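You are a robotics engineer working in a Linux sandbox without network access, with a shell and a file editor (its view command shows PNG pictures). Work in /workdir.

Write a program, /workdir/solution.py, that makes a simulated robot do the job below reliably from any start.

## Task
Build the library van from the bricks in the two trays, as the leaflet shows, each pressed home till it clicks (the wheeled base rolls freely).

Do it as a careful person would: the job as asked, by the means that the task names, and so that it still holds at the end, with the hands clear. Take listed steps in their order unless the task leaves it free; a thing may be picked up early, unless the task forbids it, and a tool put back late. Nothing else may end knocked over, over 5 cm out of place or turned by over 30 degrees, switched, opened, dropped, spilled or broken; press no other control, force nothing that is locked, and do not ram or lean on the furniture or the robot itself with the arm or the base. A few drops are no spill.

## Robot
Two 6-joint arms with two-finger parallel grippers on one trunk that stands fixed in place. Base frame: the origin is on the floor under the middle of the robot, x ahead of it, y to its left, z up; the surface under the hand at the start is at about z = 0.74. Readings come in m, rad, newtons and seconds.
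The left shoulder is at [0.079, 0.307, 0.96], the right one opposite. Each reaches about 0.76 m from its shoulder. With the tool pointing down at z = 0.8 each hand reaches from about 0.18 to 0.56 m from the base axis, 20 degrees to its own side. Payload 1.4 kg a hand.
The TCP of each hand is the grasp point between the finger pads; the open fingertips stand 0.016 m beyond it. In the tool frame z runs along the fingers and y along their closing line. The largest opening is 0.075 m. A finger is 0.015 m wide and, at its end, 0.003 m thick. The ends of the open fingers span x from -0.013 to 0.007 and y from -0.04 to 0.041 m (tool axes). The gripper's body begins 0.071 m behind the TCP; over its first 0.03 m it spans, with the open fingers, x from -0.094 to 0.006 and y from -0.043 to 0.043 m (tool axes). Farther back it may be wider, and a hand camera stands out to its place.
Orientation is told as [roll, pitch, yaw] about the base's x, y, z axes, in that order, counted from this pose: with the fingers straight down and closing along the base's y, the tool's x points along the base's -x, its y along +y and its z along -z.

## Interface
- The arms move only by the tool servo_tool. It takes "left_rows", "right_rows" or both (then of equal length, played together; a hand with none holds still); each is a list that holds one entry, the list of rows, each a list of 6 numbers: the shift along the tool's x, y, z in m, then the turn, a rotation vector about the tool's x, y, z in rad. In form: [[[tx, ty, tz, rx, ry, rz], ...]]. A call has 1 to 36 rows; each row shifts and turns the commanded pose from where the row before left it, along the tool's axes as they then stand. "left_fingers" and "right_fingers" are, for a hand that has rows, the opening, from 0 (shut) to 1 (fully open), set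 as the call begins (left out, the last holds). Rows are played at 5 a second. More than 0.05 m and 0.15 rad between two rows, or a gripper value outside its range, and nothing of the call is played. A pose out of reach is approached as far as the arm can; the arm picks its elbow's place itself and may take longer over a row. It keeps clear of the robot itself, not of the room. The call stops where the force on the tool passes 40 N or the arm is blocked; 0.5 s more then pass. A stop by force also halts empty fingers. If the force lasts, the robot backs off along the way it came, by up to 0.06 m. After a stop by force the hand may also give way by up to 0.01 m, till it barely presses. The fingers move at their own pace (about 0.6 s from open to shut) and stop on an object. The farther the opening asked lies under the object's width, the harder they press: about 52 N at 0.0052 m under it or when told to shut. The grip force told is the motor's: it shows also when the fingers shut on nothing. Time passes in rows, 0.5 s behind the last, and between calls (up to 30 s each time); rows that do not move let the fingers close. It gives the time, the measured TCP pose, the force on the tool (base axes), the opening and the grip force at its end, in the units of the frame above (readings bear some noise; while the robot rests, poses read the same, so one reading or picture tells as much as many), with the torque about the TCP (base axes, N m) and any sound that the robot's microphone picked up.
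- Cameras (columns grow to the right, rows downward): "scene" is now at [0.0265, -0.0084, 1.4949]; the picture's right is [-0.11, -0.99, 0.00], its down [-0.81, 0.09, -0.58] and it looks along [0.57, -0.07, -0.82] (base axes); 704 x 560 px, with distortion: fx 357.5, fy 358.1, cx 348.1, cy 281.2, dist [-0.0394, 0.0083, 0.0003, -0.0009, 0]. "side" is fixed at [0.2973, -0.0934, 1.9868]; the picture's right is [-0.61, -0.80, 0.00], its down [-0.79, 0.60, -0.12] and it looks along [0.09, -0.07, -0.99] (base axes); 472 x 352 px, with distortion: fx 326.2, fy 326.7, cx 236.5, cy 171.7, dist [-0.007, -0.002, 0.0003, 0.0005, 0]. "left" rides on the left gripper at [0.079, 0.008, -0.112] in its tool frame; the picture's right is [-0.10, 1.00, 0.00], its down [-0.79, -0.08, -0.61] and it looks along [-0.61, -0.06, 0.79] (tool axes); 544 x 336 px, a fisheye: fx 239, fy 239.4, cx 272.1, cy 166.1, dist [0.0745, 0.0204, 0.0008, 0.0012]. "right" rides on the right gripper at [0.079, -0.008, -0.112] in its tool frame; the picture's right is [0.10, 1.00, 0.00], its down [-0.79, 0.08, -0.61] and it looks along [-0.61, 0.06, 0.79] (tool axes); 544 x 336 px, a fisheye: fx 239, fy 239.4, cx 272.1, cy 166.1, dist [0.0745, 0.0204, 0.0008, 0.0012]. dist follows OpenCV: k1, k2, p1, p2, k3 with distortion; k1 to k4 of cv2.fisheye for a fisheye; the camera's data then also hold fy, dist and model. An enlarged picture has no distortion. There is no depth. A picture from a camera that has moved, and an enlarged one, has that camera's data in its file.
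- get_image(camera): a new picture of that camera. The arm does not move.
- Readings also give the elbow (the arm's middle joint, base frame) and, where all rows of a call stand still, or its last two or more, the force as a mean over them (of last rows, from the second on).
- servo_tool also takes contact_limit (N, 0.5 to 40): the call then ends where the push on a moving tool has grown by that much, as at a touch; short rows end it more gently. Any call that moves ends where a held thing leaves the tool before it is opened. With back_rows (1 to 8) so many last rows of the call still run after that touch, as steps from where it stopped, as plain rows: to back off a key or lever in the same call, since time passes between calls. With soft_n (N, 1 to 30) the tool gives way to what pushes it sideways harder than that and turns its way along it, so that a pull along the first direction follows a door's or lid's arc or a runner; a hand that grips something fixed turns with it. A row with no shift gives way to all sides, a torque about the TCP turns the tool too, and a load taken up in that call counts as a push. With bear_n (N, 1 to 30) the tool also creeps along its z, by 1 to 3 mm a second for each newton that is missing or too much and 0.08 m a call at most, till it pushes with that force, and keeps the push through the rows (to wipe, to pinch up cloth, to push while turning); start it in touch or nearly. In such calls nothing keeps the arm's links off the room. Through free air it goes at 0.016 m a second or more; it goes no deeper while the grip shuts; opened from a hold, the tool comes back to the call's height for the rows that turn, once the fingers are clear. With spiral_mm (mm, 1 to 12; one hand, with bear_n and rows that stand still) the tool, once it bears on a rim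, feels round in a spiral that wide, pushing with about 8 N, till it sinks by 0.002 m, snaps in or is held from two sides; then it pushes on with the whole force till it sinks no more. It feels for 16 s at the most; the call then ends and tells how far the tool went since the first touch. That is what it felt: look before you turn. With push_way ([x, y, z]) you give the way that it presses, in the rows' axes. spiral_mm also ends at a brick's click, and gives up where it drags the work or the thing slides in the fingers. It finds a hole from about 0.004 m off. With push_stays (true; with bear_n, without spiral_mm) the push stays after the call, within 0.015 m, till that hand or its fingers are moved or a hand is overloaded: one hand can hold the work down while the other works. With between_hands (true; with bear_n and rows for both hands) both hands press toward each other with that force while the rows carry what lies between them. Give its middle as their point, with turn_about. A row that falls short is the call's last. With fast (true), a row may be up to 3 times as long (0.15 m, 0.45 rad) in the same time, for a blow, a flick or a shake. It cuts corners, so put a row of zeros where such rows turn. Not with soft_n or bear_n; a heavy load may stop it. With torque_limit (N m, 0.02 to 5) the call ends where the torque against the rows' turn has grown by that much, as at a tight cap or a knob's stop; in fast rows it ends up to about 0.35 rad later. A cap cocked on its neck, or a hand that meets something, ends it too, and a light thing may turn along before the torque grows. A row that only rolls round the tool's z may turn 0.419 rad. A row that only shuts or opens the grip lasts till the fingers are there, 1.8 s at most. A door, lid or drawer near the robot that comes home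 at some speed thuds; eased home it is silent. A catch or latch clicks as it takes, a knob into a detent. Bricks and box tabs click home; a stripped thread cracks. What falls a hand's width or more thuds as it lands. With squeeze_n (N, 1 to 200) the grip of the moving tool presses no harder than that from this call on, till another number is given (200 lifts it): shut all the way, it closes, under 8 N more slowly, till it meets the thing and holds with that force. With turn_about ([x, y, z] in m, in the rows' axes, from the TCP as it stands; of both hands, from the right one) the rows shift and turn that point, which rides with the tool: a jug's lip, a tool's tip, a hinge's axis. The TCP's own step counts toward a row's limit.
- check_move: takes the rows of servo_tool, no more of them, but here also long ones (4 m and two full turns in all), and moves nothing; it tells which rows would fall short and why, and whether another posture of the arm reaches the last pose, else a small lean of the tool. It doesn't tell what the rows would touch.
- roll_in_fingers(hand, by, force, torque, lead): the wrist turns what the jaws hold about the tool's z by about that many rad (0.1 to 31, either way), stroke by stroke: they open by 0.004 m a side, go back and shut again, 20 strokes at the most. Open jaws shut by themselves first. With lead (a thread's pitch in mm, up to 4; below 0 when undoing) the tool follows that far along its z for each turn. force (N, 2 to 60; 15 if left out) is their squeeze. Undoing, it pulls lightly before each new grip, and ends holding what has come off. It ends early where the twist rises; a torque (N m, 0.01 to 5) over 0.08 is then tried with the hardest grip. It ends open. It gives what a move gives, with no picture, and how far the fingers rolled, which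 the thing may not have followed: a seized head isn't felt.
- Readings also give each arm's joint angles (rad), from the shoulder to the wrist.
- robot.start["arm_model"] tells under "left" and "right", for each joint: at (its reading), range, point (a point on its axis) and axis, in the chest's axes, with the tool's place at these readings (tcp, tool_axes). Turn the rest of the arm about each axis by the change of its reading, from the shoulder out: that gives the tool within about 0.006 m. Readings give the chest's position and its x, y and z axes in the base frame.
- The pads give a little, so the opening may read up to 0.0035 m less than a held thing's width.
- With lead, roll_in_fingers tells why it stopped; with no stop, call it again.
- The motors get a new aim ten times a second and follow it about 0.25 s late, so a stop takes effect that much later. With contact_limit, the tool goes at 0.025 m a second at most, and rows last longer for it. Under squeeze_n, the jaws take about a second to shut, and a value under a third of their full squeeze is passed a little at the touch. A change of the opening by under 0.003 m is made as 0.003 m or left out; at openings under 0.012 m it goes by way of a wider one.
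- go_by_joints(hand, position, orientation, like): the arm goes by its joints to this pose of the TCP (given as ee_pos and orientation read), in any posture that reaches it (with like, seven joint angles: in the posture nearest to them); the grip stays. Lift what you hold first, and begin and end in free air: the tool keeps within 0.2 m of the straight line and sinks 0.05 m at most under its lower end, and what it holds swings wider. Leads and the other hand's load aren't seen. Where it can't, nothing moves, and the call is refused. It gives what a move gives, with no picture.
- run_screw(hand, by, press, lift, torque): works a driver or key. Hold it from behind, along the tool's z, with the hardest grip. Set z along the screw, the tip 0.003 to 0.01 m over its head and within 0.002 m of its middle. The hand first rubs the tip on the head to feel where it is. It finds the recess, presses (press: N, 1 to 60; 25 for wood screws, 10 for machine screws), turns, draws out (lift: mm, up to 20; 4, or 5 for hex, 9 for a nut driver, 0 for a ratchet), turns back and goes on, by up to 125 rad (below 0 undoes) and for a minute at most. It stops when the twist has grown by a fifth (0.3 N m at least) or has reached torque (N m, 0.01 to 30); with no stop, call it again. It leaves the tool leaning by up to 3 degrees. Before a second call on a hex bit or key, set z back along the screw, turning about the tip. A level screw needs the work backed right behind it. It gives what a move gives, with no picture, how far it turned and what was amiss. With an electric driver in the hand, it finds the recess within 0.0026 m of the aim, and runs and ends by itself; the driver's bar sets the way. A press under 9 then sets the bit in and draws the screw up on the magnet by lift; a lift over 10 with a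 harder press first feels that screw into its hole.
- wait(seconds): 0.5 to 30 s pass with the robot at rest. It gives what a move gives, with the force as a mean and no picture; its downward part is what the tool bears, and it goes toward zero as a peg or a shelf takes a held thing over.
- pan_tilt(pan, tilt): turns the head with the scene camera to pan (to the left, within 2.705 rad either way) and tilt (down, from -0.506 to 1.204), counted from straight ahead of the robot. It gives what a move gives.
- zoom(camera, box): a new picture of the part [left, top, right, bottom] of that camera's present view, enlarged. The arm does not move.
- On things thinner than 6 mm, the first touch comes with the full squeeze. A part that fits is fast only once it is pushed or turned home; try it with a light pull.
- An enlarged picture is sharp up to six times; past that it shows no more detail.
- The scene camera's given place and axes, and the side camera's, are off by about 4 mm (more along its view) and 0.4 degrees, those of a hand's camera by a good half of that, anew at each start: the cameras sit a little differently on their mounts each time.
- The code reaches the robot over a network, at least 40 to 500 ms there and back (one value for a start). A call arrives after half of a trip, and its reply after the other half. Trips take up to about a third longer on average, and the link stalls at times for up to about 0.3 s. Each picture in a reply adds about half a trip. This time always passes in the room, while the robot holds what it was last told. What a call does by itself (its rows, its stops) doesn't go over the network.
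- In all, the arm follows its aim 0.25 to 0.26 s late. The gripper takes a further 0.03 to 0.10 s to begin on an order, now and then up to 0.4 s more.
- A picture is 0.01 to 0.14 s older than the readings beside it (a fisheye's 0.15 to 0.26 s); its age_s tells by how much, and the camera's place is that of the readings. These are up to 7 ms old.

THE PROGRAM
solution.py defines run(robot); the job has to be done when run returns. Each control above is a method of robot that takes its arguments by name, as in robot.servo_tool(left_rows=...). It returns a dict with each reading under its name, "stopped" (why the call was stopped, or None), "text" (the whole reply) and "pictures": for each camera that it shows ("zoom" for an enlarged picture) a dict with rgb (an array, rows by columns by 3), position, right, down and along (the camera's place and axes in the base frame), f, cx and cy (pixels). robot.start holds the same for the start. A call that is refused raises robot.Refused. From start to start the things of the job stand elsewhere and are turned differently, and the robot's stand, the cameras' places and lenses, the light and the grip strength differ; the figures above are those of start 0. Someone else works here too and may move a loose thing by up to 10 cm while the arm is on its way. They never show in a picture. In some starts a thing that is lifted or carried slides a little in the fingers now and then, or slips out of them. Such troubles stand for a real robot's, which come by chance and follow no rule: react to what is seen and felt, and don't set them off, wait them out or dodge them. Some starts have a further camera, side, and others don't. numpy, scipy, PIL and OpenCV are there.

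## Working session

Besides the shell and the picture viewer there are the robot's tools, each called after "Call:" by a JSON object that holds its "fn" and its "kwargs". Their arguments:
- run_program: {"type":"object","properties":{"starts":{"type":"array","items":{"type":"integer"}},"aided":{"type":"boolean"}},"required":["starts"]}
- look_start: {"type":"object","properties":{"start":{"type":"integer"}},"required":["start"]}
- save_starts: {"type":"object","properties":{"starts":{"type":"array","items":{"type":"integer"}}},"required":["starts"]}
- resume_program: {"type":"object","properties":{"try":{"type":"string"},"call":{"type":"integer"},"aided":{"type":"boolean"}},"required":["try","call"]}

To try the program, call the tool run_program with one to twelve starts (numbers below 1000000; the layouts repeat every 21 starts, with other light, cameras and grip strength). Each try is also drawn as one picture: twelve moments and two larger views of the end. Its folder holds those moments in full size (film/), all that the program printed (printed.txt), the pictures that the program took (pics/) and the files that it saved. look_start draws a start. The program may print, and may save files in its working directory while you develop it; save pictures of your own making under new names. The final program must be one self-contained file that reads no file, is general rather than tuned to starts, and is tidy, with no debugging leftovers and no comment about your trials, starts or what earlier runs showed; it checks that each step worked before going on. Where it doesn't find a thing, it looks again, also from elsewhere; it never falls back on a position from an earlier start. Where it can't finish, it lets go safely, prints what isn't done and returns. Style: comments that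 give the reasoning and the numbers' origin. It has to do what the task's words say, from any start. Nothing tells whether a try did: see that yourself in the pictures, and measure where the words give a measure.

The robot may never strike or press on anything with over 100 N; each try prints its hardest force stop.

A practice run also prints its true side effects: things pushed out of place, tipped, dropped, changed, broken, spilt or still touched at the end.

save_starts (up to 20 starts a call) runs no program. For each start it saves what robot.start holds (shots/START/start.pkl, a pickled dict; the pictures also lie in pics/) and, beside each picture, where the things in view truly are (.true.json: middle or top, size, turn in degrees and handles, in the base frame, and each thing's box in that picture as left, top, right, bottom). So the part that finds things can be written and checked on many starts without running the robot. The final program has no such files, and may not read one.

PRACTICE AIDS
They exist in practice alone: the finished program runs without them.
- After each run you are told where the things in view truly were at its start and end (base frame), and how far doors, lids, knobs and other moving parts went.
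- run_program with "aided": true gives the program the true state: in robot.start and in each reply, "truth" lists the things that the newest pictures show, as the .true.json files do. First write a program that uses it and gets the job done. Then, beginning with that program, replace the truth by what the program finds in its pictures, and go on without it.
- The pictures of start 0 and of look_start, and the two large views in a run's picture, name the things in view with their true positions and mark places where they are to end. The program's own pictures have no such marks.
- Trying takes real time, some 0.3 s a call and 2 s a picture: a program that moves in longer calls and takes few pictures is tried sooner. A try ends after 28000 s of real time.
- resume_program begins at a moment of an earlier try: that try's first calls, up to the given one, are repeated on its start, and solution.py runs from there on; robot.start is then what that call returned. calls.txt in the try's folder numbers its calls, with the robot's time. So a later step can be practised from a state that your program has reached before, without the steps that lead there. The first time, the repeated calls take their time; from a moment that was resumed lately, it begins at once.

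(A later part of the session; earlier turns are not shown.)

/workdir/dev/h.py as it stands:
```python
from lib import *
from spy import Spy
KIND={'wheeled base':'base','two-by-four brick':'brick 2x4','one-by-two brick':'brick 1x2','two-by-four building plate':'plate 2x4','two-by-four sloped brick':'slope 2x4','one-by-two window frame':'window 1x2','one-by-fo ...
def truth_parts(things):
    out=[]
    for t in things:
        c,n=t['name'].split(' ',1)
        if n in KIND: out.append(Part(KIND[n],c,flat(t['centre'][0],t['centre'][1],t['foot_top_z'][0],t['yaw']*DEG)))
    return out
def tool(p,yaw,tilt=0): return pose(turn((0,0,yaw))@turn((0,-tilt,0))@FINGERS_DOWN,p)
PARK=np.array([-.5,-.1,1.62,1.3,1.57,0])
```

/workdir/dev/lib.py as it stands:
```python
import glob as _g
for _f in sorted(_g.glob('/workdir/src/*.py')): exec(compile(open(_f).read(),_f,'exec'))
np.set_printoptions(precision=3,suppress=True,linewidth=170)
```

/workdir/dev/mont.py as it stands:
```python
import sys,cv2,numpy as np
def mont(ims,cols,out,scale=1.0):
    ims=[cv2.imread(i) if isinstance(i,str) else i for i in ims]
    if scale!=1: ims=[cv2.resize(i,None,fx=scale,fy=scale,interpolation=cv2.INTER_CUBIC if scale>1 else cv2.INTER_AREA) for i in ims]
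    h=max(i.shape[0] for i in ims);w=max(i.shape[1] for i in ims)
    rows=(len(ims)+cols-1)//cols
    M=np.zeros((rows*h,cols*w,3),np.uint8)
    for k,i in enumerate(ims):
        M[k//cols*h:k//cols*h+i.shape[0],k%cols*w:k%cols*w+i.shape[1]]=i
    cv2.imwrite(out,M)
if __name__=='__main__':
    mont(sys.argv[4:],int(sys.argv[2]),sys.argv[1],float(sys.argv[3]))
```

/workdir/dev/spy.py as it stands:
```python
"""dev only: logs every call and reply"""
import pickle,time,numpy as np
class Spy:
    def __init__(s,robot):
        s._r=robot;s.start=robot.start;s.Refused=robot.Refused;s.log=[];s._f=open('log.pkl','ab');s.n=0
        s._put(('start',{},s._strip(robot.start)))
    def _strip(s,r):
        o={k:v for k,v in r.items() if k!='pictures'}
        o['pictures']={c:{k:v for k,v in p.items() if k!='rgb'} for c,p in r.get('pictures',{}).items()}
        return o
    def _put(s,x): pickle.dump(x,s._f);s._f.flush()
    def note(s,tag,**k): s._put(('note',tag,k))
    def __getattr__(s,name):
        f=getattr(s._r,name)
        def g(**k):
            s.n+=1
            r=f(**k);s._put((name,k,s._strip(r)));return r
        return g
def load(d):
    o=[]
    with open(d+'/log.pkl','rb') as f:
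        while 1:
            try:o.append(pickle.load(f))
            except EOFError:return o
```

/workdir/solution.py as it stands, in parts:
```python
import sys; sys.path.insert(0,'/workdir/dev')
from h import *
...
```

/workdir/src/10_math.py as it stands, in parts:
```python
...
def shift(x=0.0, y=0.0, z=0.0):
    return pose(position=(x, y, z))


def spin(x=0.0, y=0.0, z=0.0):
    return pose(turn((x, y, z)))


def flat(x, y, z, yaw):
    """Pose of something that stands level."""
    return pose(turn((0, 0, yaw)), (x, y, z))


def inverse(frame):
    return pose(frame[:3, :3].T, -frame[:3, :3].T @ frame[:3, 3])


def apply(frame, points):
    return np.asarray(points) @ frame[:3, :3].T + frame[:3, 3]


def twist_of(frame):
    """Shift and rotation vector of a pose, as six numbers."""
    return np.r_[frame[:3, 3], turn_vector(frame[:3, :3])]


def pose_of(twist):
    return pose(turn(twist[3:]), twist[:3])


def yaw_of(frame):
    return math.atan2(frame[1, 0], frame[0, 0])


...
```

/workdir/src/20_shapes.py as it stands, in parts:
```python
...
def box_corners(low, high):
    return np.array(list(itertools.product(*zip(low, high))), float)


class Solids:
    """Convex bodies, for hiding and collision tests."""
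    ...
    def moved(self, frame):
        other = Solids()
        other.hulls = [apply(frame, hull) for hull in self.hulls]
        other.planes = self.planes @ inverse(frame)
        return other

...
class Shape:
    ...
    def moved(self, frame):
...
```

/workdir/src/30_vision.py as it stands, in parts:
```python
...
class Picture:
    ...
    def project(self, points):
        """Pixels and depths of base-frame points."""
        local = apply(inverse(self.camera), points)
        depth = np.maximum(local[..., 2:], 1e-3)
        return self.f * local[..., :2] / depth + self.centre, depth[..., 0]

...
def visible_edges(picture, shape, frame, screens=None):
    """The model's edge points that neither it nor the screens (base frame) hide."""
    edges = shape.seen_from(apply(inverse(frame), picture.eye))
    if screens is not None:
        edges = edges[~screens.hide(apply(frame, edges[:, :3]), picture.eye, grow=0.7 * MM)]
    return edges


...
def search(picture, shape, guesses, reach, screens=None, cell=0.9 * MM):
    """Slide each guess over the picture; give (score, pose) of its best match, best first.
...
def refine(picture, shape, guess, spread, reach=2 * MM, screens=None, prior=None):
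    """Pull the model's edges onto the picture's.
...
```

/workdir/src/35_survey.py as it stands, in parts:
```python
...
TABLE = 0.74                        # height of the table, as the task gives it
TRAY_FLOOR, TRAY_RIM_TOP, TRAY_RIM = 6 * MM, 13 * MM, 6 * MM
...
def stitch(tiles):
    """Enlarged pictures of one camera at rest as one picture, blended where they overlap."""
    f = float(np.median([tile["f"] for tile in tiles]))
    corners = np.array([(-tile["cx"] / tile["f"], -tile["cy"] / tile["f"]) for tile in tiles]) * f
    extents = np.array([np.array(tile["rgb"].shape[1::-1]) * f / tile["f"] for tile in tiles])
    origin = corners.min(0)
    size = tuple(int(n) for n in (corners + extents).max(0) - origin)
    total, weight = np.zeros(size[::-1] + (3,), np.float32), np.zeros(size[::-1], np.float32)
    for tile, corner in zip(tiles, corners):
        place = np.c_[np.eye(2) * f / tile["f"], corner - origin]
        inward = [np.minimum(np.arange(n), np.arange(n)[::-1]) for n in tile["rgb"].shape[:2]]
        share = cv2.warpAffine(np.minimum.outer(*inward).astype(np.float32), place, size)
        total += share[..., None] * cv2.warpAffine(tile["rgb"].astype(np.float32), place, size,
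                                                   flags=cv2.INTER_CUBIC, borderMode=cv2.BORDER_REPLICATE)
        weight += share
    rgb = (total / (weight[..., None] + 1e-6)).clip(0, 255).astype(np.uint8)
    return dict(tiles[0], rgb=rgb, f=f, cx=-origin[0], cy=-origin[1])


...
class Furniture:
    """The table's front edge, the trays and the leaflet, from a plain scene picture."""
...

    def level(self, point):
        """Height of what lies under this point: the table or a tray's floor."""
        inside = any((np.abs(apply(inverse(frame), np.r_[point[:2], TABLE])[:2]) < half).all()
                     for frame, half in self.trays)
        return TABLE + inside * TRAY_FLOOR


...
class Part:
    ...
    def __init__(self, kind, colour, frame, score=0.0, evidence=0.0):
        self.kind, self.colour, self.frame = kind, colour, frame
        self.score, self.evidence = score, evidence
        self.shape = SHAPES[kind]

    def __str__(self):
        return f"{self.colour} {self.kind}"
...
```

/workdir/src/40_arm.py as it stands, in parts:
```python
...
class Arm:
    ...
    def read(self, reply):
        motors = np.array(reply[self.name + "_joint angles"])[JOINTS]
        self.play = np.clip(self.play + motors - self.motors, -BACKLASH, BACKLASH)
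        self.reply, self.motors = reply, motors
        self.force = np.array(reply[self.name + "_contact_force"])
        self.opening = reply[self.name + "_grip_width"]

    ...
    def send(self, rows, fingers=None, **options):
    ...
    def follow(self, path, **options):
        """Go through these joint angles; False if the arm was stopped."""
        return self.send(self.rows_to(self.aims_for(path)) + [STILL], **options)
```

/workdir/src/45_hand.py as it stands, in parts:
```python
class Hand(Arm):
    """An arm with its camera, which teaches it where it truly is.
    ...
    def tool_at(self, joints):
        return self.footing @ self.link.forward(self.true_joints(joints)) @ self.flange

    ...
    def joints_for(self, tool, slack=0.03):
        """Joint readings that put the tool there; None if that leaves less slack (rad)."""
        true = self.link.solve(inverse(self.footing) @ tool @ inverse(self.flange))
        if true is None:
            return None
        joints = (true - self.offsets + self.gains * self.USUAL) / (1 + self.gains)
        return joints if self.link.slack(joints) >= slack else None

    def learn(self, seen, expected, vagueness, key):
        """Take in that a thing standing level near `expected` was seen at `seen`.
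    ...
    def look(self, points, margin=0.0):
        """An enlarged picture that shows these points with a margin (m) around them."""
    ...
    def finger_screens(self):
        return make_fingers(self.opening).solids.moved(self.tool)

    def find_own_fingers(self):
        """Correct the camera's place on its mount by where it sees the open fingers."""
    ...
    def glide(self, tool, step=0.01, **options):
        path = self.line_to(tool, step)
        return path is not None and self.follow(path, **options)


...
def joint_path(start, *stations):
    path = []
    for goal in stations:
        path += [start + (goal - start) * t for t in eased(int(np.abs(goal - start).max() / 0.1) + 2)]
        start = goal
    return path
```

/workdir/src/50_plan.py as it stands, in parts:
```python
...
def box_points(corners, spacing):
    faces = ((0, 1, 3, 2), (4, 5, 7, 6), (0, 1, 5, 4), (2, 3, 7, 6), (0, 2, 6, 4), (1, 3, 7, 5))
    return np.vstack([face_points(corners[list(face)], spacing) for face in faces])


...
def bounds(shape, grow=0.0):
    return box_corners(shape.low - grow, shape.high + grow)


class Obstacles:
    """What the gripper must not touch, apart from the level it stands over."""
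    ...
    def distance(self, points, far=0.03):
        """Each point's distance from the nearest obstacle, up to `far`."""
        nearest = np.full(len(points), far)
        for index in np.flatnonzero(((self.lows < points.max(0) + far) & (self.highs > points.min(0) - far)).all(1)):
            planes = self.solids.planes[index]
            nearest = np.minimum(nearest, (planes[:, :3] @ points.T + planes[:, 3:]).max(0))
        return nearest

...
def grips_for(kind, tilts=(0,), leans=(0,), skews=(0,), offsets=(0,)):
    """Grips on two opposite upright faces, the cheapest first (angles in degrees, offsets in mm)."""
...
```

```bash
cd /workdir && cat > src/60_work.py <<'E'


# ---------------------------------------------------------------------------
# Handling the parts
# ---------------------------------------------------------------------------

PARKED = np.array([-0.5, -0.1, 1.62, 1.3, 1.57, 0])     # the right arm; clear of the head's view
SAFE_HEIGHT = TABLE + 0.17      # of the TCP: a held window passes over the finished van


class Trouble(Exception):
    """A step did not work out."""


class Bench:
    """The table with what is on it, and the two hands that work there."""

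    def __init__(self, robot):
        self.robot = robot
        self.hands = [Hand(robot, name) for name in ("left", "right")]
        self.furniture, self.parts = None, []

    def obstacles(self, *ignored):
        solids = self.furniture.solids()
        for part in self.parts:
            if not any(part is other for other in ignored):
                solids += (part.shape.solids if part.kind == "base" else Solids([bounds(part.shape)])).moved(part.frame)
        return Obstacles(solids)

    def raised(self, hand, joints):
        """Joint angles that hold the tool as these do, but high up and, if need be, nearer."""
        tool = hand.tool_at(joints)
        inward = (hand.link.points[0] - tool[:3, 3]) * (1, 1, 0)
        for share in np.arange(0, 0.5, 0.04):
            lifted = hand.joints_for(shift(*inward * share) @ shift(z=max(0, SAFE_HEIGHT - tool[2, 3])) @ tool)
            if lifted is not None:
                return lifted
        return joints + (0, -0.3, 0, 0, 0, 0)

    def way_room(self, hand, path, obstacles):
        room = np.inf
        for joints in path:
            tool = hand.tool_at(joints)
            room = min(room, obstacles.room(tool, hand.opening if hand.held else FULL_OPENING))
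            if hand.held:
                points = apply(tool @ hand.hold, box_points(bounds(hand.held.shape), 0.008))
                room = min(room, obstacles.distance(points).min(), points[:, 2].min() - TABLE)
        return room

    def travel(self, hand, goal, **options):
        """Go to these joint angles by the shortest of a few ways that keeps clear."""
        start, obstacles = hand.joints, self.obstacles(hand.held)
        up, over = self.raised(hand, start), self.raised(hand, goal)
        ready = np.r_[(start[0] + goal[0]) / 2, PARKED[1:5], (start[5] + goal[5]) / 2]
        enough = min(0.02, 0.8 * self.way_room(hand, [start, goal], obstacles))
        ways = []
        for stations in ([], [over], [up], [up, over], [up, ready, over]):
            path = joint_path(start, *stations, goal)
            fine = np.linspace(np.array([start] + path[:-1]), np.array(path), 3)[1:].reshape(-1, 6)
            ways.append((self.way_room(hand, fine, obstacles), path))
            if ways[-1][0] >= enough:
                break
        if not hand.follow(max(ways, key=lambda way: way[0])[1], **options):
            raise Trouble(f"the {hand.name} arm was stopped on its way")

    def park(self, hand):
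        goal = PARKED * (1 if hand.name == "right" else 1, 1, 1, 1, 1, 1)
        if np.abs(hand.joints - goal).max() > 0.05:
            if self.furniture is None:
                hand.follow(joint_path(hand.joints, goal))
            else:
                self.travel(hand, goal)

    def screens(self, hand, target):
        """All that may hide the target from the hand's camera."""
        solids = hand.finger_screens()
        for part in self.parts:
            if part is not target and part is not hand.held and np.linalg.norm(part.middle - target.middle) < 0.13:
                solids += part.shape.bodies.moved(part.frame)
        if hand.held and hand.held is not target:
            solids += hand.held.shape.solids.moved(hand.tool @ hand.hold)
        return solids

    def locate(self, hand, part, reach):
        """Find a standing part near its last place in a close-up, and note where it is."""
        rough = len(hand.sightings) < 2     # the hand's errors are still unknown
        reach = max(reach, 0.025 * rough)
        picture = hand.look(apply(part.frame, part.shape.corners), reach)
        screens = self.screens(hand, part)
        guesses = [shift(z=dz) @ part.frame @ spin(z=yaw * DEG)
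                   for yaw in ((-8, -4, 0, 4, 8) if reach > 8 * MM else (0,))
                   for dz in ((-0.01, 0, 0.01) if rough else (0,))]
        spread = [0.01] * 3 + [0.1] * 3 if rough else [0.005] * 3 + [0.02, 0.02, 0.1]
        fits = [refine(picture, part.shape, guess, spread, 3 * MM, screens)
                for _, guess in search(picture, part.shape, guesses, reach, screens)[:4]]
        if not fits:
            return False
        fit = max(fits, key=lambda fit: fit.score)
        fit = refine(picture, part.shape, fit.frame, spread, 1.2 * MM, screens)
        note("locate", hand=hand.name, part=str(part), score=fit.score, miss=inverse(part.frame) @ fit.frame,
             picture=picture, shapes=[(part.shape, fit.frame)], screens=screens)
        if fit.score < 0.25:
            return False
        level = flat(*part.frame[:2, 3], self.furniture.level(fit.frame[:3, 3]), yaw_of(part.frame))
        if part.seen_as is None:
            part.seen_as = (level, (5 * MM, 5 * MM, 1.0), object())
        part.frame = hand.learn(fit.frame, *part.seen_as)
        return True

    def opening_for(self, part, grip, obstacles):
        """The opening that leaves the fingers most room on both sides, and that room."""
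        tool, level = part.frame @ grip.tool, part.frame[2, 3]
        best = (-1, 0)
        for gap in (7 * MM, 4.5 * MM, 2.5 * MM):
            opening = min(FULL_OPENING, grip.width + 2 * gap)
            room = min(obstacles.room(tool @ shift(z=-back), opening, level) for back in (0, 0.02, 0.045))
            best = max(best, (min(room, (opening - grip.width) / 2), opening))
            if room > gap:
                break
        return best[::-1]

    def pick(self, hand, part, grip):
        obstacles = self.obstacles(part)
        opening, _ = self.opening_for(part, grip, obstacles)
        self.travel(hand, hand.joints_for(part.frame @ grip.tool @ shift(z=-0.055), 0), fingers=FULL_OPENING)
        if not self.locate(hand, part, 0.015):
            raise Trouble(f"the {part} is not where it was")
        for _ in range(3):
            above = part.frame @ grip.tool @ shift(z=-0.028)
            hand.glide(above, fingers=opening)
            if not self.locate(hand, part, 5 * MM):
                raise Trouble(f"the {part} is not where it was")
            miss = twist_of(inverse(part.frame @ grip.tool @ shift(z=-0.028)) @ hand.tool)
            note("above", miss=pose_of(miss))
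            if np.abs(miss[:2]).max() < 2.5 * MM:
                break
        hand.glide(part.frame @ grip.tool, step=0.006)
        note("at grip", miss=inverse(part.frame @ grip.tool) @ hand.tool, force=hand.force)
        hand.send([STILL] * 4, fingers=0)
        note("shut", miss=inverse(part.frame @ grip.tool) @ hand.tool, force=hand.force, opening=hand.opening)
        hand.held, hand.hold = part, inverse(hand.tool) @ part.frame
        part.seen_as = None
        if not hand.glide(shift(z=0.03) @ hand.tool):
            hand.glide(hand.tool @ shift(z=-0.045))
        self.check_hold(hand)

    def check_hold(self, hand, picture=None):
        part = hand.held
        guess = hand.tool @ hand.hold
        picture = picture or hand.look(apply(guess, part.shape.corners), 6 * MM)
        screens = hand.finger_screens()
        spread = [0.004] * 3 + [0.08] * 3
        guesses = [guess, search(picture, part.shape, [guess], 5 * MM, screens)[0][1]]
        fit = max((refine(picture, part.shape, g, spread, 3 * MM, screens) for g in guesses), key=lambda f: f.score)
        fit = refine(picture, part.shape, fit.frame, spread, 1.2 * MM, screens)
        note("hold", score=fit.score, miss=inverse(guess) @ fit.frame, picture=picture, opening=hand.opening,
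             shapes=[(part.shape, fit.frame)], screens=screens)
        hand.hold = inverse(hand.tool) @ fit.frame

    def put_down(self, hand, frame):
        part, tool = hand.held, frame @ inverse(hand.hold)
        self.travel(hand, hand.joints_for(shift(z=0.03) @ tool, 0))
        self.check_hold(hand)
        tool = frame @ inverse(hand.hold)
        hand.glide(shift(z=-1 * MM) @ tool, step=0.006)
        note("down", miss=inverse(tool) @ hand.tool, force=hand.force)
        part.frame = hand.tool @ hand.hold
        part.frame = flat(*part.frame[:2, 3], frame[2, 3], yaw_of(part.frame))
        hand.held = None
        hand.send([STILL] * 2, fingers=hand.opening + 0.016)
        hand.glide(hand.tool @ shift(z=-0.045))
        self.locate(hand, part, 8 * MM)
E
python3 - <<'E'
s=open('/workdir/src/35_survey.py').read()
s=s.replace('''    def level(self, point):''','''    def solids(self):
        hulls = []
        for frame, (x, y) in self.trays:
            boxes = [((-x, -y), (x, y), TRAY_FLOOR - MM)]
            boxes += [(low, high, TRAY_RIM_TOP) for low, high in (
                ((-x, -y), (TRAY_RIM - x, y)), ((x - TRAY_RIM, -y), (x, y)),
                ((-x, -y), (x, TRAY_RIM - y)), ((-x, y - TRAY_RIM), (x, y)))]
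            hulls += [apply(frame, box_corners((*low, -0.02), (*high, top))) for low, high, top in boxes[1:]]
        if self.leaflet is not None:
            hulls.append([(x + back, y, TABLE + z) for x, y in self.leaflet
                          for back, z in ((0, -0.02), (0.05, 0.3), (0.15, 0.3), (0.15, -0.02))])
        return Solids(hulls)

    def level(self, point):''')
s=s.replace('''        self.shape = SHAPES[kind]
''','''        self.shape = SHAPES[kind]
        self.seen_as = None
''')
open('/workdir/src/35_survey.py','w').write(s)
E
cat >> dev/lib.py <<'E'
import os as _os
_N=[0];SPY=[None];VERBOSE=[True]
def _ts(T):
    t=twist_of(T);return '['+' '.join('%.1f'%v for v in np.r_[t[:3]*1e3,t[3:]/DEG])+']'
def note(tag,picture=None,shapes=(),screens=None,**k):
    n=SPY[0].n if SPY[0] else 0
    def f(v):
        if isinstance(v,np.ndarray): return _ts(v) if v.shape==(4,4) else '['+' '.join('%.3g'%x for x in v.ravel())+']'
        return '%.3g'%v if isinstance(v,float) else str(v)
    with open('notes.txt','a') as o: print(n,tag,*[f'{a}={f(v)}' for a,v in k.items()],file=o)
    if picture is not None:
        _os.makedirs('fits',exist_ok=True);im=picture.rgb[:,:,::-1].copy()
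        for i,(shape,frame) in enumerate(shapes):
            e=visible_edges(picture,shape,frame,screens[i] if isinstance(screens,list) else screens)
            for u in picture.project(apply(frame,e[:,:3]))[0]:
                if abs(u).max()<5000: cv2.circle(im,(int(u[0]*16),int(u[1]*16)),12,[(0,0,255),(255,0,255),(255,100,0)][i%3],-1,cv2.LINE_AA,4)
        for c,w in(((255,255,255),3),((0,0,0),1)): cv2.putText(im,f'{n} {tag}',(4,16),0,.55,c,w,cv2.LINE_AA)
        _N[0]+=1;cv2.imwrite(f'fits/{n:04d}_{_N[0]%10}.jpg',im)
E
cat > dev/e8.py <<'E'
import sys; sys.path.insert(0,'/workdir/dev')
from h import *
import lib
def run(robot):
    robot=Spy(robot);SPY[0]=robot
    B=Bench(robot)
    for h in B.hands: B.park(h)
    robot.pan_tilt(pan=0,tilt=1.0)
    r=robot.get_image(camera='scene')
    B.furniture=Furniture(r['pictures']['scene']);B.parts=truth_parts(r['truth'])
    for h in B.hands:
        m=h.mount;f=h.find_own_fingers();note('fingers',score=f.score,change=h.mount@inverse(m))
    base=[p for p in B.parts if p.kind=='base'][0]
    def choose(p,grips,hands):
        ob=B.obstacles(p)
        for g in grips:
            for h in hands:
                if h.joints_for(p.frame@g.tool,.08) is not None and h.joints_for(p.frame@g.tool@shift(z=-.055),.04) is not None and B.opening_for(p,g,ob)[1]>.003: return h,g
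        return None,None
    h,g=choose(base,grips_for('base',(0,10,20,30,40),(0,-10,10,-18,18)),B.hands)
    B.pick(h,base,g)
    ob=B.obstacles(base);best=[]
    for x in np.arange(.32,.44,.01):
        for y in np.arange(-.1,.11,.02):
            for yaw in(0,np.pi):
                F=flat(x,y,TABLE,yaw)
                if h.joints_for(F@inverse(h.hold),.08) is not None and x-.065>B.furniture.front: best.append((min(.012,ob.distance(apply(F,box_points(bounds(base.shape),.008))).min())-.02*abs(y)-.02*abs(x-.36),x,y,yaw))
    _,x,y,yaw=max(best);note('site',b=np.array(max(best)))
    B.put_down(h,flat(x,y,TABLE,yaw));B.park(h)
    if yaw: base.frame=base.frame@spin(z=np.pi)
    base.seen_as=None
    P=[p for p in B.parts if p.kind=='brick 2x4']
    slot=flat(PITCH,0,DIM['deck']*MM,np.pi/2)
    done=False
    for p in P:
        for h in B.hands:
            for sl in(slot,slot@spin(z=np.pi)):
                G=[g for g in grips_for(p.kind) if g.width>.06 and h.joints_for(base.frame@sl@g.tool,.1) is not None]
                hh,g=choose(p,G,[h])
                if g: done=True;break
            if done:break
        if done:break
    B.pick(h,p,g)
    def tgt(z): return base.frame@sl@shift(z=z)@inverse(h.hold)
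    B.travel(h,h.joints_for(tgt(.03),0))
    B.locate(h,base,.012);B.check_hold(h)
    for z in(.012,.007,.007):
        h.glide(tgt(z),step=.005);B.locate(h,base,.004);B.check_hold(h)
        note('hover',miss=inverse(base.frame@sl)@h.tool@h.hold)
    import pickle;pickle.dump(dict(hand=h.name,st={k:v for k,v in h.__dict__.items() if k not in('robot','held')},base=base.frame,sl=sl,fu=B.furniture,n=robot.n),open('state.pkl','wb'))
    for n in(3,8,15,25,35):
        h.send([STILL]*8,bear_n=n);note('bear',n=n,F=h.force,stop=h.reply['stopped'],extra={k:v for k,v in h.reply.items() if not k.startswith(('left','right','chest','head','text','pict','truth'))})
        B.locate(h,base,.012);B.check_hold(h)
        note('   ',miss=inverse(base.frame@sl)@h.tool@h.hold,base=base.frame)
E
cp dev/e8.py solution.py
```

```text
(no output)
```

Call:
{"fn": "run_program", "kwargs": {"starts": [9,13], "aided": true}}

```text
start 9: the program crashed; ended at 97 s after 60 calls; force stops 0; side effects: van is still touched; picture: runs/010_start9/film.png
truly, at the start (base frame, m): black wheeled base middle [0.498, 0.054, 0.758], turned -87.0 degrees; teal two-by-four brick middle [0.521, -0.1, 0.752], turned 19.0 degrees; teal two-by-four brick middle [0.588, -0.358, 0.758], turned -21.0 degrees; teal two-by-four brick middle [0.461, 0.329, 0.758], turned -158.0 degrees; teal two-by-four sloped brick middle [0.276, -0.195, 0.752], turned -47.0 degrees; red one-by-two brick middle [0.352, 0.422, 0.758], turned -174.0 degrees; yellow one-by-two brick middle [0.543, 0.182, 0.752], turned 86.0 degrees; blue one-by-two brick middle [0.518, 0.549, 0.752], turned -90.0 degrees; green one-by-two brick middle [0.609, -0.26, 0.758], turned -57.0 degrees; purple one-by-two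 brick middle [0.567, -0.245, 0.758], turned -118.0 degrees; orange one-by-two brick middle [0.474, 0.399, 0.758], turned -37.0 degrees; white one-by-two window frame middle [0.306, -0.098, 0.761], turned 108.0 degrees; white one-by-two window frame middle [0.339, 0.053, 0.761], turned 164.0 degrees; white one-by-four window frame middle [0.335, -0.046, 0.761], turned -174.0 degrees; white one-by-four window frame middle [0.39, 0.116, 0.761], turned -67.0 degrees; teal two-by-four building plate middle [0.566, 0.373, 0.751], turned -99.0 degrees
truly, at the end (base frame, m): black wheeled base middle [0.424, 0.027, 0.758], turned 0.0 degrees; teal two-by-four brick middle [0.521, -0.1, 0.752], turned 19.0 degrees; teal two-by-four brick middle [0.588, -0.358, 0.758], turned -21.0 degrees; teal two-by-four brick middle [0.437, 0.026, 0.788], turned 91.0 degrees; teal two-by-four sloped brick middle [0.276, -0.195, 0.752], turned -47.0 degrees; red one-by-two brick middle [0.352, 0.422, 0.758], turned -174.0 degrees; yellow one-by-two brick middle [0.543, 0.182, 0.752], turned 86.0 degrees; blue one-by-two brick middle [0.518, 0.549, 0.752], turned -90.0 degrees; green one-by-two brick middle [0.609, -0.26, 0.758], turned -57.0 degrees; purple one-by-two brick middle [0.567, -0.245, 0.758], turned -118.0 degrees; orange one-by-two brick middle [0.474, 0.399, 0.758], turned -37.0 degrees; white one-by-two window frame middle [0.306, -0.098, 0.761], turned 108.0 degrees; white one-by-two window frame middle [0.339, 0.053, 0.761], turned 164.0 degrees; white one-by-four window frame middle [0.335, -0.046, 0.761], turned -174.0 degrees; white one-by-four window frame middle [0.39, 0.116, 0.761], turned -67.0 degrees; teal two-by-four building plate middle [0.566, 0.373, 0.751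], turned -99.0 degrees
Traceback (most recent call last):
  File "solution.py", line 52, in run
    h.send([STILL]*8,bear_n=n);note('bear',n=n,F=h.force,stop=h.reply['stopped'],extra={k:v for k,v in h.reply.items() if not k.startswith(('left','right','chest','head','text','pict','truth'))})
    ~~~~~~^^^^^^^^^^^^^^^^^^^^
  File "/workdir/src/40_arm.py", line 162, in send
    self.read(self.robot.servo_tool(**{self.name + "_rows": [rows[first:first + 36]]}, **options))
              ~~~~~~~~~~~~~~~~~~~~~^^^^^^^^^^^^^^^^^^^^^^^^^^^^^^^^^^^^^^^^^^^^^^^^^^^^^^^^^^^^^^
  File "/workdir/dev/spy.py", line 17, in g
    r=f(**k);s._put((name,k,s._strip(r)));return r
Refused: 35 is not a number from 1 to 30

start 13: the program crashed; ended at 78 s after 58 calls; force stops 0; side effects: van is still touched; picture: runs/010_start13/film.png
truly, at the start (base frame, m): black wheeled base middle [0.485, -0.04, 0.758], turned 132.0 degrees; teal two-by-four brick middle [0.359, -0.564, 0.752], turned -157.0 degrees; teal two-by-four brick middle [0.369, -0.426, 0.758], turned -104.0 degrees; teal two-by-four brick middle [0.337, -0.059, 0.752], turned 37.0 degrees; teal two-by-four sloped brick middle [0.482, -0.176, 0.752], turned 46.0 degrees; red one-by-two brick middle [0.501, 0.189, 0.758], turned 96.0 degrees; yellow one-by-two brick middle [0.41, 0.24, 0.758], turned -33.0 degrees; blue one-by-two brick middle [0.372, 0.033, 0.752], turned -56.0 degrees; green one-by-two brick middle [0.556, -0.303, 0.758], turned -35.0 degrees; purple one-by-two brick middle [0.429, -0.477, 0.758], turned -8.0 degrees; orange one-by-two brick middle [0.292, 0.072, 0.752], turned 13.0 degrees; white one-by-two window frame middle [0.289, 0.034, 0.761], turned 2.0 degrees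; white one-by-two window frame middle [0.438, -0.325, 0.767], turned 25.0 degrees; white one-by-four window frame middle [0.514, -0.363, 0.767], turned 27.0 degrees; white one-by-four window frame middle [0.365, -0.135, 0.761], turned -134.0 degrees; teal two-by-four building plate middle [0.377, 0.426, 0.745], turned 77.0 degrees
truly, at the end (base frame, m): black wheeled base middle [0.343, 0.019, 0.774], turned -9.0 degrees; teal two-by-four brick middle [0.375, 0.021, 0.804], turned -87.0 degrees; teal two-by-four brick middle [0.369, -0.426, 0.758], turned -104.0 degrees; teal two-by-four brick middle [0.337, -0.059, 0.752], turned 37.0 degrees; teal two-by-four sloped brick middle [0.482, -0.176, 0.752], turned 46.0 degrees; red one-by-two brick middle [0.501, 0.189, 0.758], turned 96.0 degrees; yellow one-by-two brick middle [0.41, 0.24, 0.758], turned -33.0 degrees; blue one-by-two brick middle [0.376, 0.031, 0.752], turned -57.0 degrees; green one-by-two brick middle [0.556, -0.303, 0.758], turned -35.0 degrees; purple one-by-two brick middle [0.429, -0.477, 0.758], turned -8.0 degrees; orange one-by-two brick middle [0.292, 0.082, 0.752], turned 3.0 degrees; white one-by-two window frame middle [0.293, 0.036, 0.748], turned -6.0 degrees; white one-by-two window frame middle [0.438, -0.325, 0.767], turned 25.0 degrees; white one-by-four window frame middle [0.514, -0.363, 0.767], turned 27.0 degrees; white one-by-four window frame middle [0.365, -0.135, 0.761], turned -134.0 degrees; teal two-by-four building plate middle [0.377, 0.426, 0.745], turned 77.0 degrees
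Traceback (most recent call last):
  File "solution.py", line 52, in run
    h.send([STILL]*8,bear_n=n);note('bear',n=n,F=h.force,stop=h.reply['stopped'],extra={k:v for k,v in h.reply.items() if not k.startswith(('left','right','chest','head','text','pict','truth'))})
    ~~~~~~^^^^^^^^^^^^^^^^^^^^
  File "/workdir/src/40_arm.py", line 162, in send
    self.read(self.robot.servo_tool(**{self.name + "_rows": [rows[first:first + 36]]}, **options))
              ~~~~~~~~~~~~~~~~~~~~~^^^^^^^^^^^^^^^^^^^^^^^^^^^^^^^^^^^^^^^^^^^^^^^^^^^^^^^^^^^^^^
  File "/workdir/dev/spy.py", line 17, in g
    r=f(**k);s._put((name,k,s._strip(r)));return r
Refused: 35 is not a number from 1 to 30
```

```bash
cd /workdir && cat runs/010_start9/notes.txt; echo; tail -32 runs/010_start13/notes.txt; python3 dev/mont.py dev/m1.png 5 0.65 $(ls runs/010_start9/fits/*.jpg | tail -24 | awk 'NR%2==1 || NR<8') ; python3 dev/mont.py dev/m2.png 5 0.65 $(ls runs/010_start13/fits/*.jpg | tail -15)
```

```text
5 fingers score=0.348 change=[-0.0 0.0 0.0 0.0 0.0 0.0]
6 fingers score=0.392 change=[2.3 0.7 2.3 0.0 0.0 -0.0]
8 locate hand=left part=black base score=0.346 miss=[-8.7 -4.4 1.5 -2.6 1.9 0.6]
10 locate hand=left part=black base score=0.307 miss=[2.6 0.4 0.6 0.3 -0.1 -0.5]
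10 above miss=[6.1 -1.4 3.9 0.4 0.5 -0.9]
12 locate hand=left part=black base score=0.351 miss=[-1.3 0.3 -0.7 -0.2 -0.0 0.4]
12 above miss=[-1.3 -4.8 4.5 0.5 0.6 0.9]
14 locate hand=left part=black base score=0.344 miss=[0.6 -1.3 -0.8 -0.1 0.1 -0.3]
14 above miss=[5.1 -1.5 3.5 0.8 0.2 -0.8]
15 at grip miss=[-4.1 -3.9 -12.3 -0.5 0.2 0.1] force=[-3.3 2.7 6.5]
16 shut miss=[-5.7 1.7 -11.4 -1.8 0.0 0.2] force=[-6 2.6 6.6] opening=0.0594
18 hold score=0.0721 miss=[-0.2 2.1 0.2 1.9 -0.1 0.3] opening=0.0594
18 site b=[0.00726 0.43 0.02 0]
20 hold score=0.371 miss=[8.2 -0.9 -0.3 -2.0 -0.2 0.1] opening=0.0594
21 down miss=[1.8 1.5 -1.1 -0.2 0.2 -0.4] force=[-1.7 2.4 4.2]
24 locate hand=left part=black base score=0.435 miss=[1.1 0.7 -0.0 -0.4 -0.3 0.1]
27 locate hand=left part=teal brick 2x4 score=0.578 miss=[-8.6 0.7 -1.2 -0.2 -0.1 -0.3]
29 locate hand=left part=teal brick 2x4 score=0.555 miss=[-0.4 -0.3 -0.1 -0.2 -0.1 0.1]
29 above miss=[-1.7 2.6 3.7 -0.4 -0.6 -0.0]
31 locate hand=left part=teal brick 2x4 score=0.548 miss=[0.8 -0.4 -1.1 -0.1 -0.1 0.2]
31 above miss=[-0.3 -0.6 -0.1 0.3 -0.2 0.4]
32 at grip miss=[0.1 2.4 2.3 -0.5 0.1 -0.2] force=[-0.1 0.4 2.2]
33 shut miss=[0.0 2.7 2.7 -0.5 0.1 -0.2] force=[1.3 0.2 2.7] opening=0.0629
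35 hold score=0.481 miss=[0.4 -0.2 0.8 -0.4 0.3 -0.1] opening=0.0629
37 locate hand=left part=black base score=0.379 miss=[-5.6 2.7 2.2 0.7 0.3 0.9]
38 hold score=0.512 miss=[-0.0 0.1 0.0 0.0 -0.2 0.1] opening=0.0629
40 locate hand=left part=black base score=0.378 miss=[1.4 -1.6 -2.1 -0.4 0.3 -0.4]
41 hold score=0.525 miss=[-0.0 -0.0 0.0 -0.1 0.0 -0.0] opening=0.0629
41 hover miss=[3.4 3.5 11.7 -0.3 -0.7 0.6]
43 locate hand=left part=black base score=0.386 miss=[-1.1 0.1 0.9 0.2 -0.1 0.1]
44 hold score=0.538 miss=[-0.0 -0.0 0.0 -0.1 0.1 -0.0] opening=0.0629
44 hover miss=[2.8 2.8 4.2 0.6 0.1 -0.3]
46 locate hand=left part=black base score=0.38 miss=[-0.6 1.6 -0.2 -0.2 -0.1 0.0]
47 hold score=0.532 miss=[0.0 0.0 0.1 0.0 -0.0 0.0] opening=0.0629
47 hover miss=[-0.1 2.4 4.8 0.5 -0.5 0.1]
48 bear n=3 F=[5.6 -3.5 6.7] stop=None extra={'stopped': None, 'time': 83.6}
49 locate hand=left part=black base score=0.356 miss=[1.1 -1.3 -1.1 0.1 -0.3 -0.1]
50 hold score=0.534 miss=[-0.0 -0.0 -0.0 -0.0 0.0 -0.0] opening=0.0629
50     miss=[-0.1 2.4 4.9 0.5 -0.3 0.2] base=[426.4 22.9 739.0 -0.0 -0.3 -0.1]
51 bear n=8 F=[5.5 -3.3 9.1] stop=None extra={'stopped': None, 'time': 87.4}
52 locate hand=left part=black base score=0.358 miss=[-0.7 0.4 -1.3 0.0 0.2 0.0]
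53 hold score=0.535 miss=[0.0 0.0 0.0 -0.0 -0.0 0.0] opening=0.0629
53     miss=[-0.1 2.5 4.8 0.4 -0.4 0.2] base=[425.6 23.4 738.0 0.0 -0.1 -0.1]
54 bear n=15 F=[5 -2.1 13] stop=None extra={'stopped': None, 'time': 91.1}
55 locate hand=left part=black base score=0.365 miss=[0.9 -0.6 -0.5 0.2 0.6 -0.2]
56 hold score=0.535 miss=[-0.0 -0.0 -0.0 0.0 0.0 -0.0] opening=0.0629
56     miss=[-0.2 2.3 3.9 -0.9 0.3 0.4] base=[426.5 22.8 737.7 0.2 0.4 -0.3]
57 bear n=25 F=[3.6 -2 22.4] stop=None extra={'stopped': None, 'time': 94.8}
58 locate hand=left part=black base score=0.375 miss=[-1.2 0.8 -0.4 0.0 0.0 0.0]
59 hold score=0.538 miss=[0.0 0.0 0.0 0.0 -0.0 0.0] opening=0.0629
59     miss=[-0.2 2.3 3.9 -1.0 0.4 0.4] base=[425.1 23.6 737.6 0.2 0.4 -0.2]

29 locate hand=right part=teal brick 2x4 score=0.642 miss=[0.1 0.1 -0.5 -0.1 -0.1 0.0]
29 above miss=[-2.2 -0.9 -1.3 -0.2 -0.3 -0.2]
30 at grip miss=[-0.1 0.5 -0.2 -0.1 -0.1 0.1] force=[1.3 -1.8 1.8]
31 shut miss=[-0.6 -0.3 -0.1 0.2 -0.2 0.2] force=[-0.7 0.4 1.8] opening=0.0626
33 hold score=0.584 miss=[-2.5 0.2 0.2 0.3 0.1 0.2] opening=0.0626
35 locate hand=right part=black base score=0.162 miss=[1.2 -4.9 2.6 0.7 -0.6 -7.9]
36 hold score=0.543 miss=[0.1 -0.1 0.1 -0.0 -0.3 -0.2] opening=0.0626
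38 locate hand=right part=black base score=0.0375 miss=[-1.1 1.4 0.2 0.9 -0.4 -0.7]
39 hold score=0.546 miss=[0.0 -0.0 0.0 -0.0 -0.0 -0.0] opening=0.0626
39 hover miss=[-2.9 -1.7 18.3 -0.1 0.6 0.2]
41 locate hand=right part=black base score=0.0384 miss=[-0.1 -1.3 -1.1 0.4 0.4 -1.7]
42 hold score=0.546 miss=[0.0 -0.0 0.0 0.0 -0.0 -0.0] opening=0.0626
42 hover miss=[-2.4 -0.6 17.8 -0.0 0.9 -0.0]
44 locate hand=right part=black base score=0.0322 miss=[-2.4 -1.1 0.4 -0.1 -0.1 -0.3]
45 hold score=0.55 miss=[-0.0 -0.0 0.0 0.0 0.0 0.0] opening=0.0626
45 hover miss=[-1.9 -1.1 17.3 -0.1 0.9 0.1]
46 bear n=3 F=[-2.9 -0.8 6] stop=None extra={'stopped': None, 'time': 69.6}
47 locate hand=right part=black base score=0.059 miss=[4.0 -0.4 0.9 -0.2 -0.6 -9.6]
48 hold score=0.545 miss=[0.0 0.0 -0.0 -0.0 -0.0 -0.0] opening=0.0626
48     miss=[-2.2 -0.7 18.1 -0.0 0.9 0.1] base=[362.4 26.5 740.0 0.0 0.0 -0.0]
49 bear n=8 F=[2.5 3.1 9.1] stop=None extra={'stopped': None, 'time': 72.2}
50 locate hand=right part=black base score=0.0508 miss=[5.2 1.5 -0.4 0.0 -0.7 -7.7]
51 hold score=0.543 miss=[0.0 -0.0 0.0 0.0 -0.0 -0.0] opening=0.0626
51     miss=[-1.9 -1.1 17.3 -0.1 0.8 0.1] base=[362.4 26.5 740.0 0.0 0.0 -0.0]
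52 bear n=15 F=[2.4 2.7 15.6] stop=None extra={'stopped': None, 'time': 74.9}
53 locate hand=right part=black base score=0.0795 miss=[0.0 -1.1 6.0 0.6 0.1 -8.7]
54 hold score=0.556 miss=[-0.0 0.0 0.0 0.0 0.1 0.0] opening=0.0626
54     miss=[-1.8 -1.8 16.6 -0.1 1.1 0.4] base=[362.4 26.5 740.0 0.0 0.0 -0.0]
55 bear n=25 F=[1.3 1.7 23.7] stop=None extra={'stopped': None, 'time': 77.6}
56 locate hand=right part=black base score=0.0666 miss=[0.5 0.4 5.1 0.4 0.4 -7.6]
57 hold score=0.54 miss=[0.0 0.0 0.0 0.0 -0.1 -0.0] opening=0.0626
57     miss=[-2.3 -2.1 16.0 -0.2 1.8 0.3] base=[362.4 26.5 740.0 0.0 0.0 -0.0]
```

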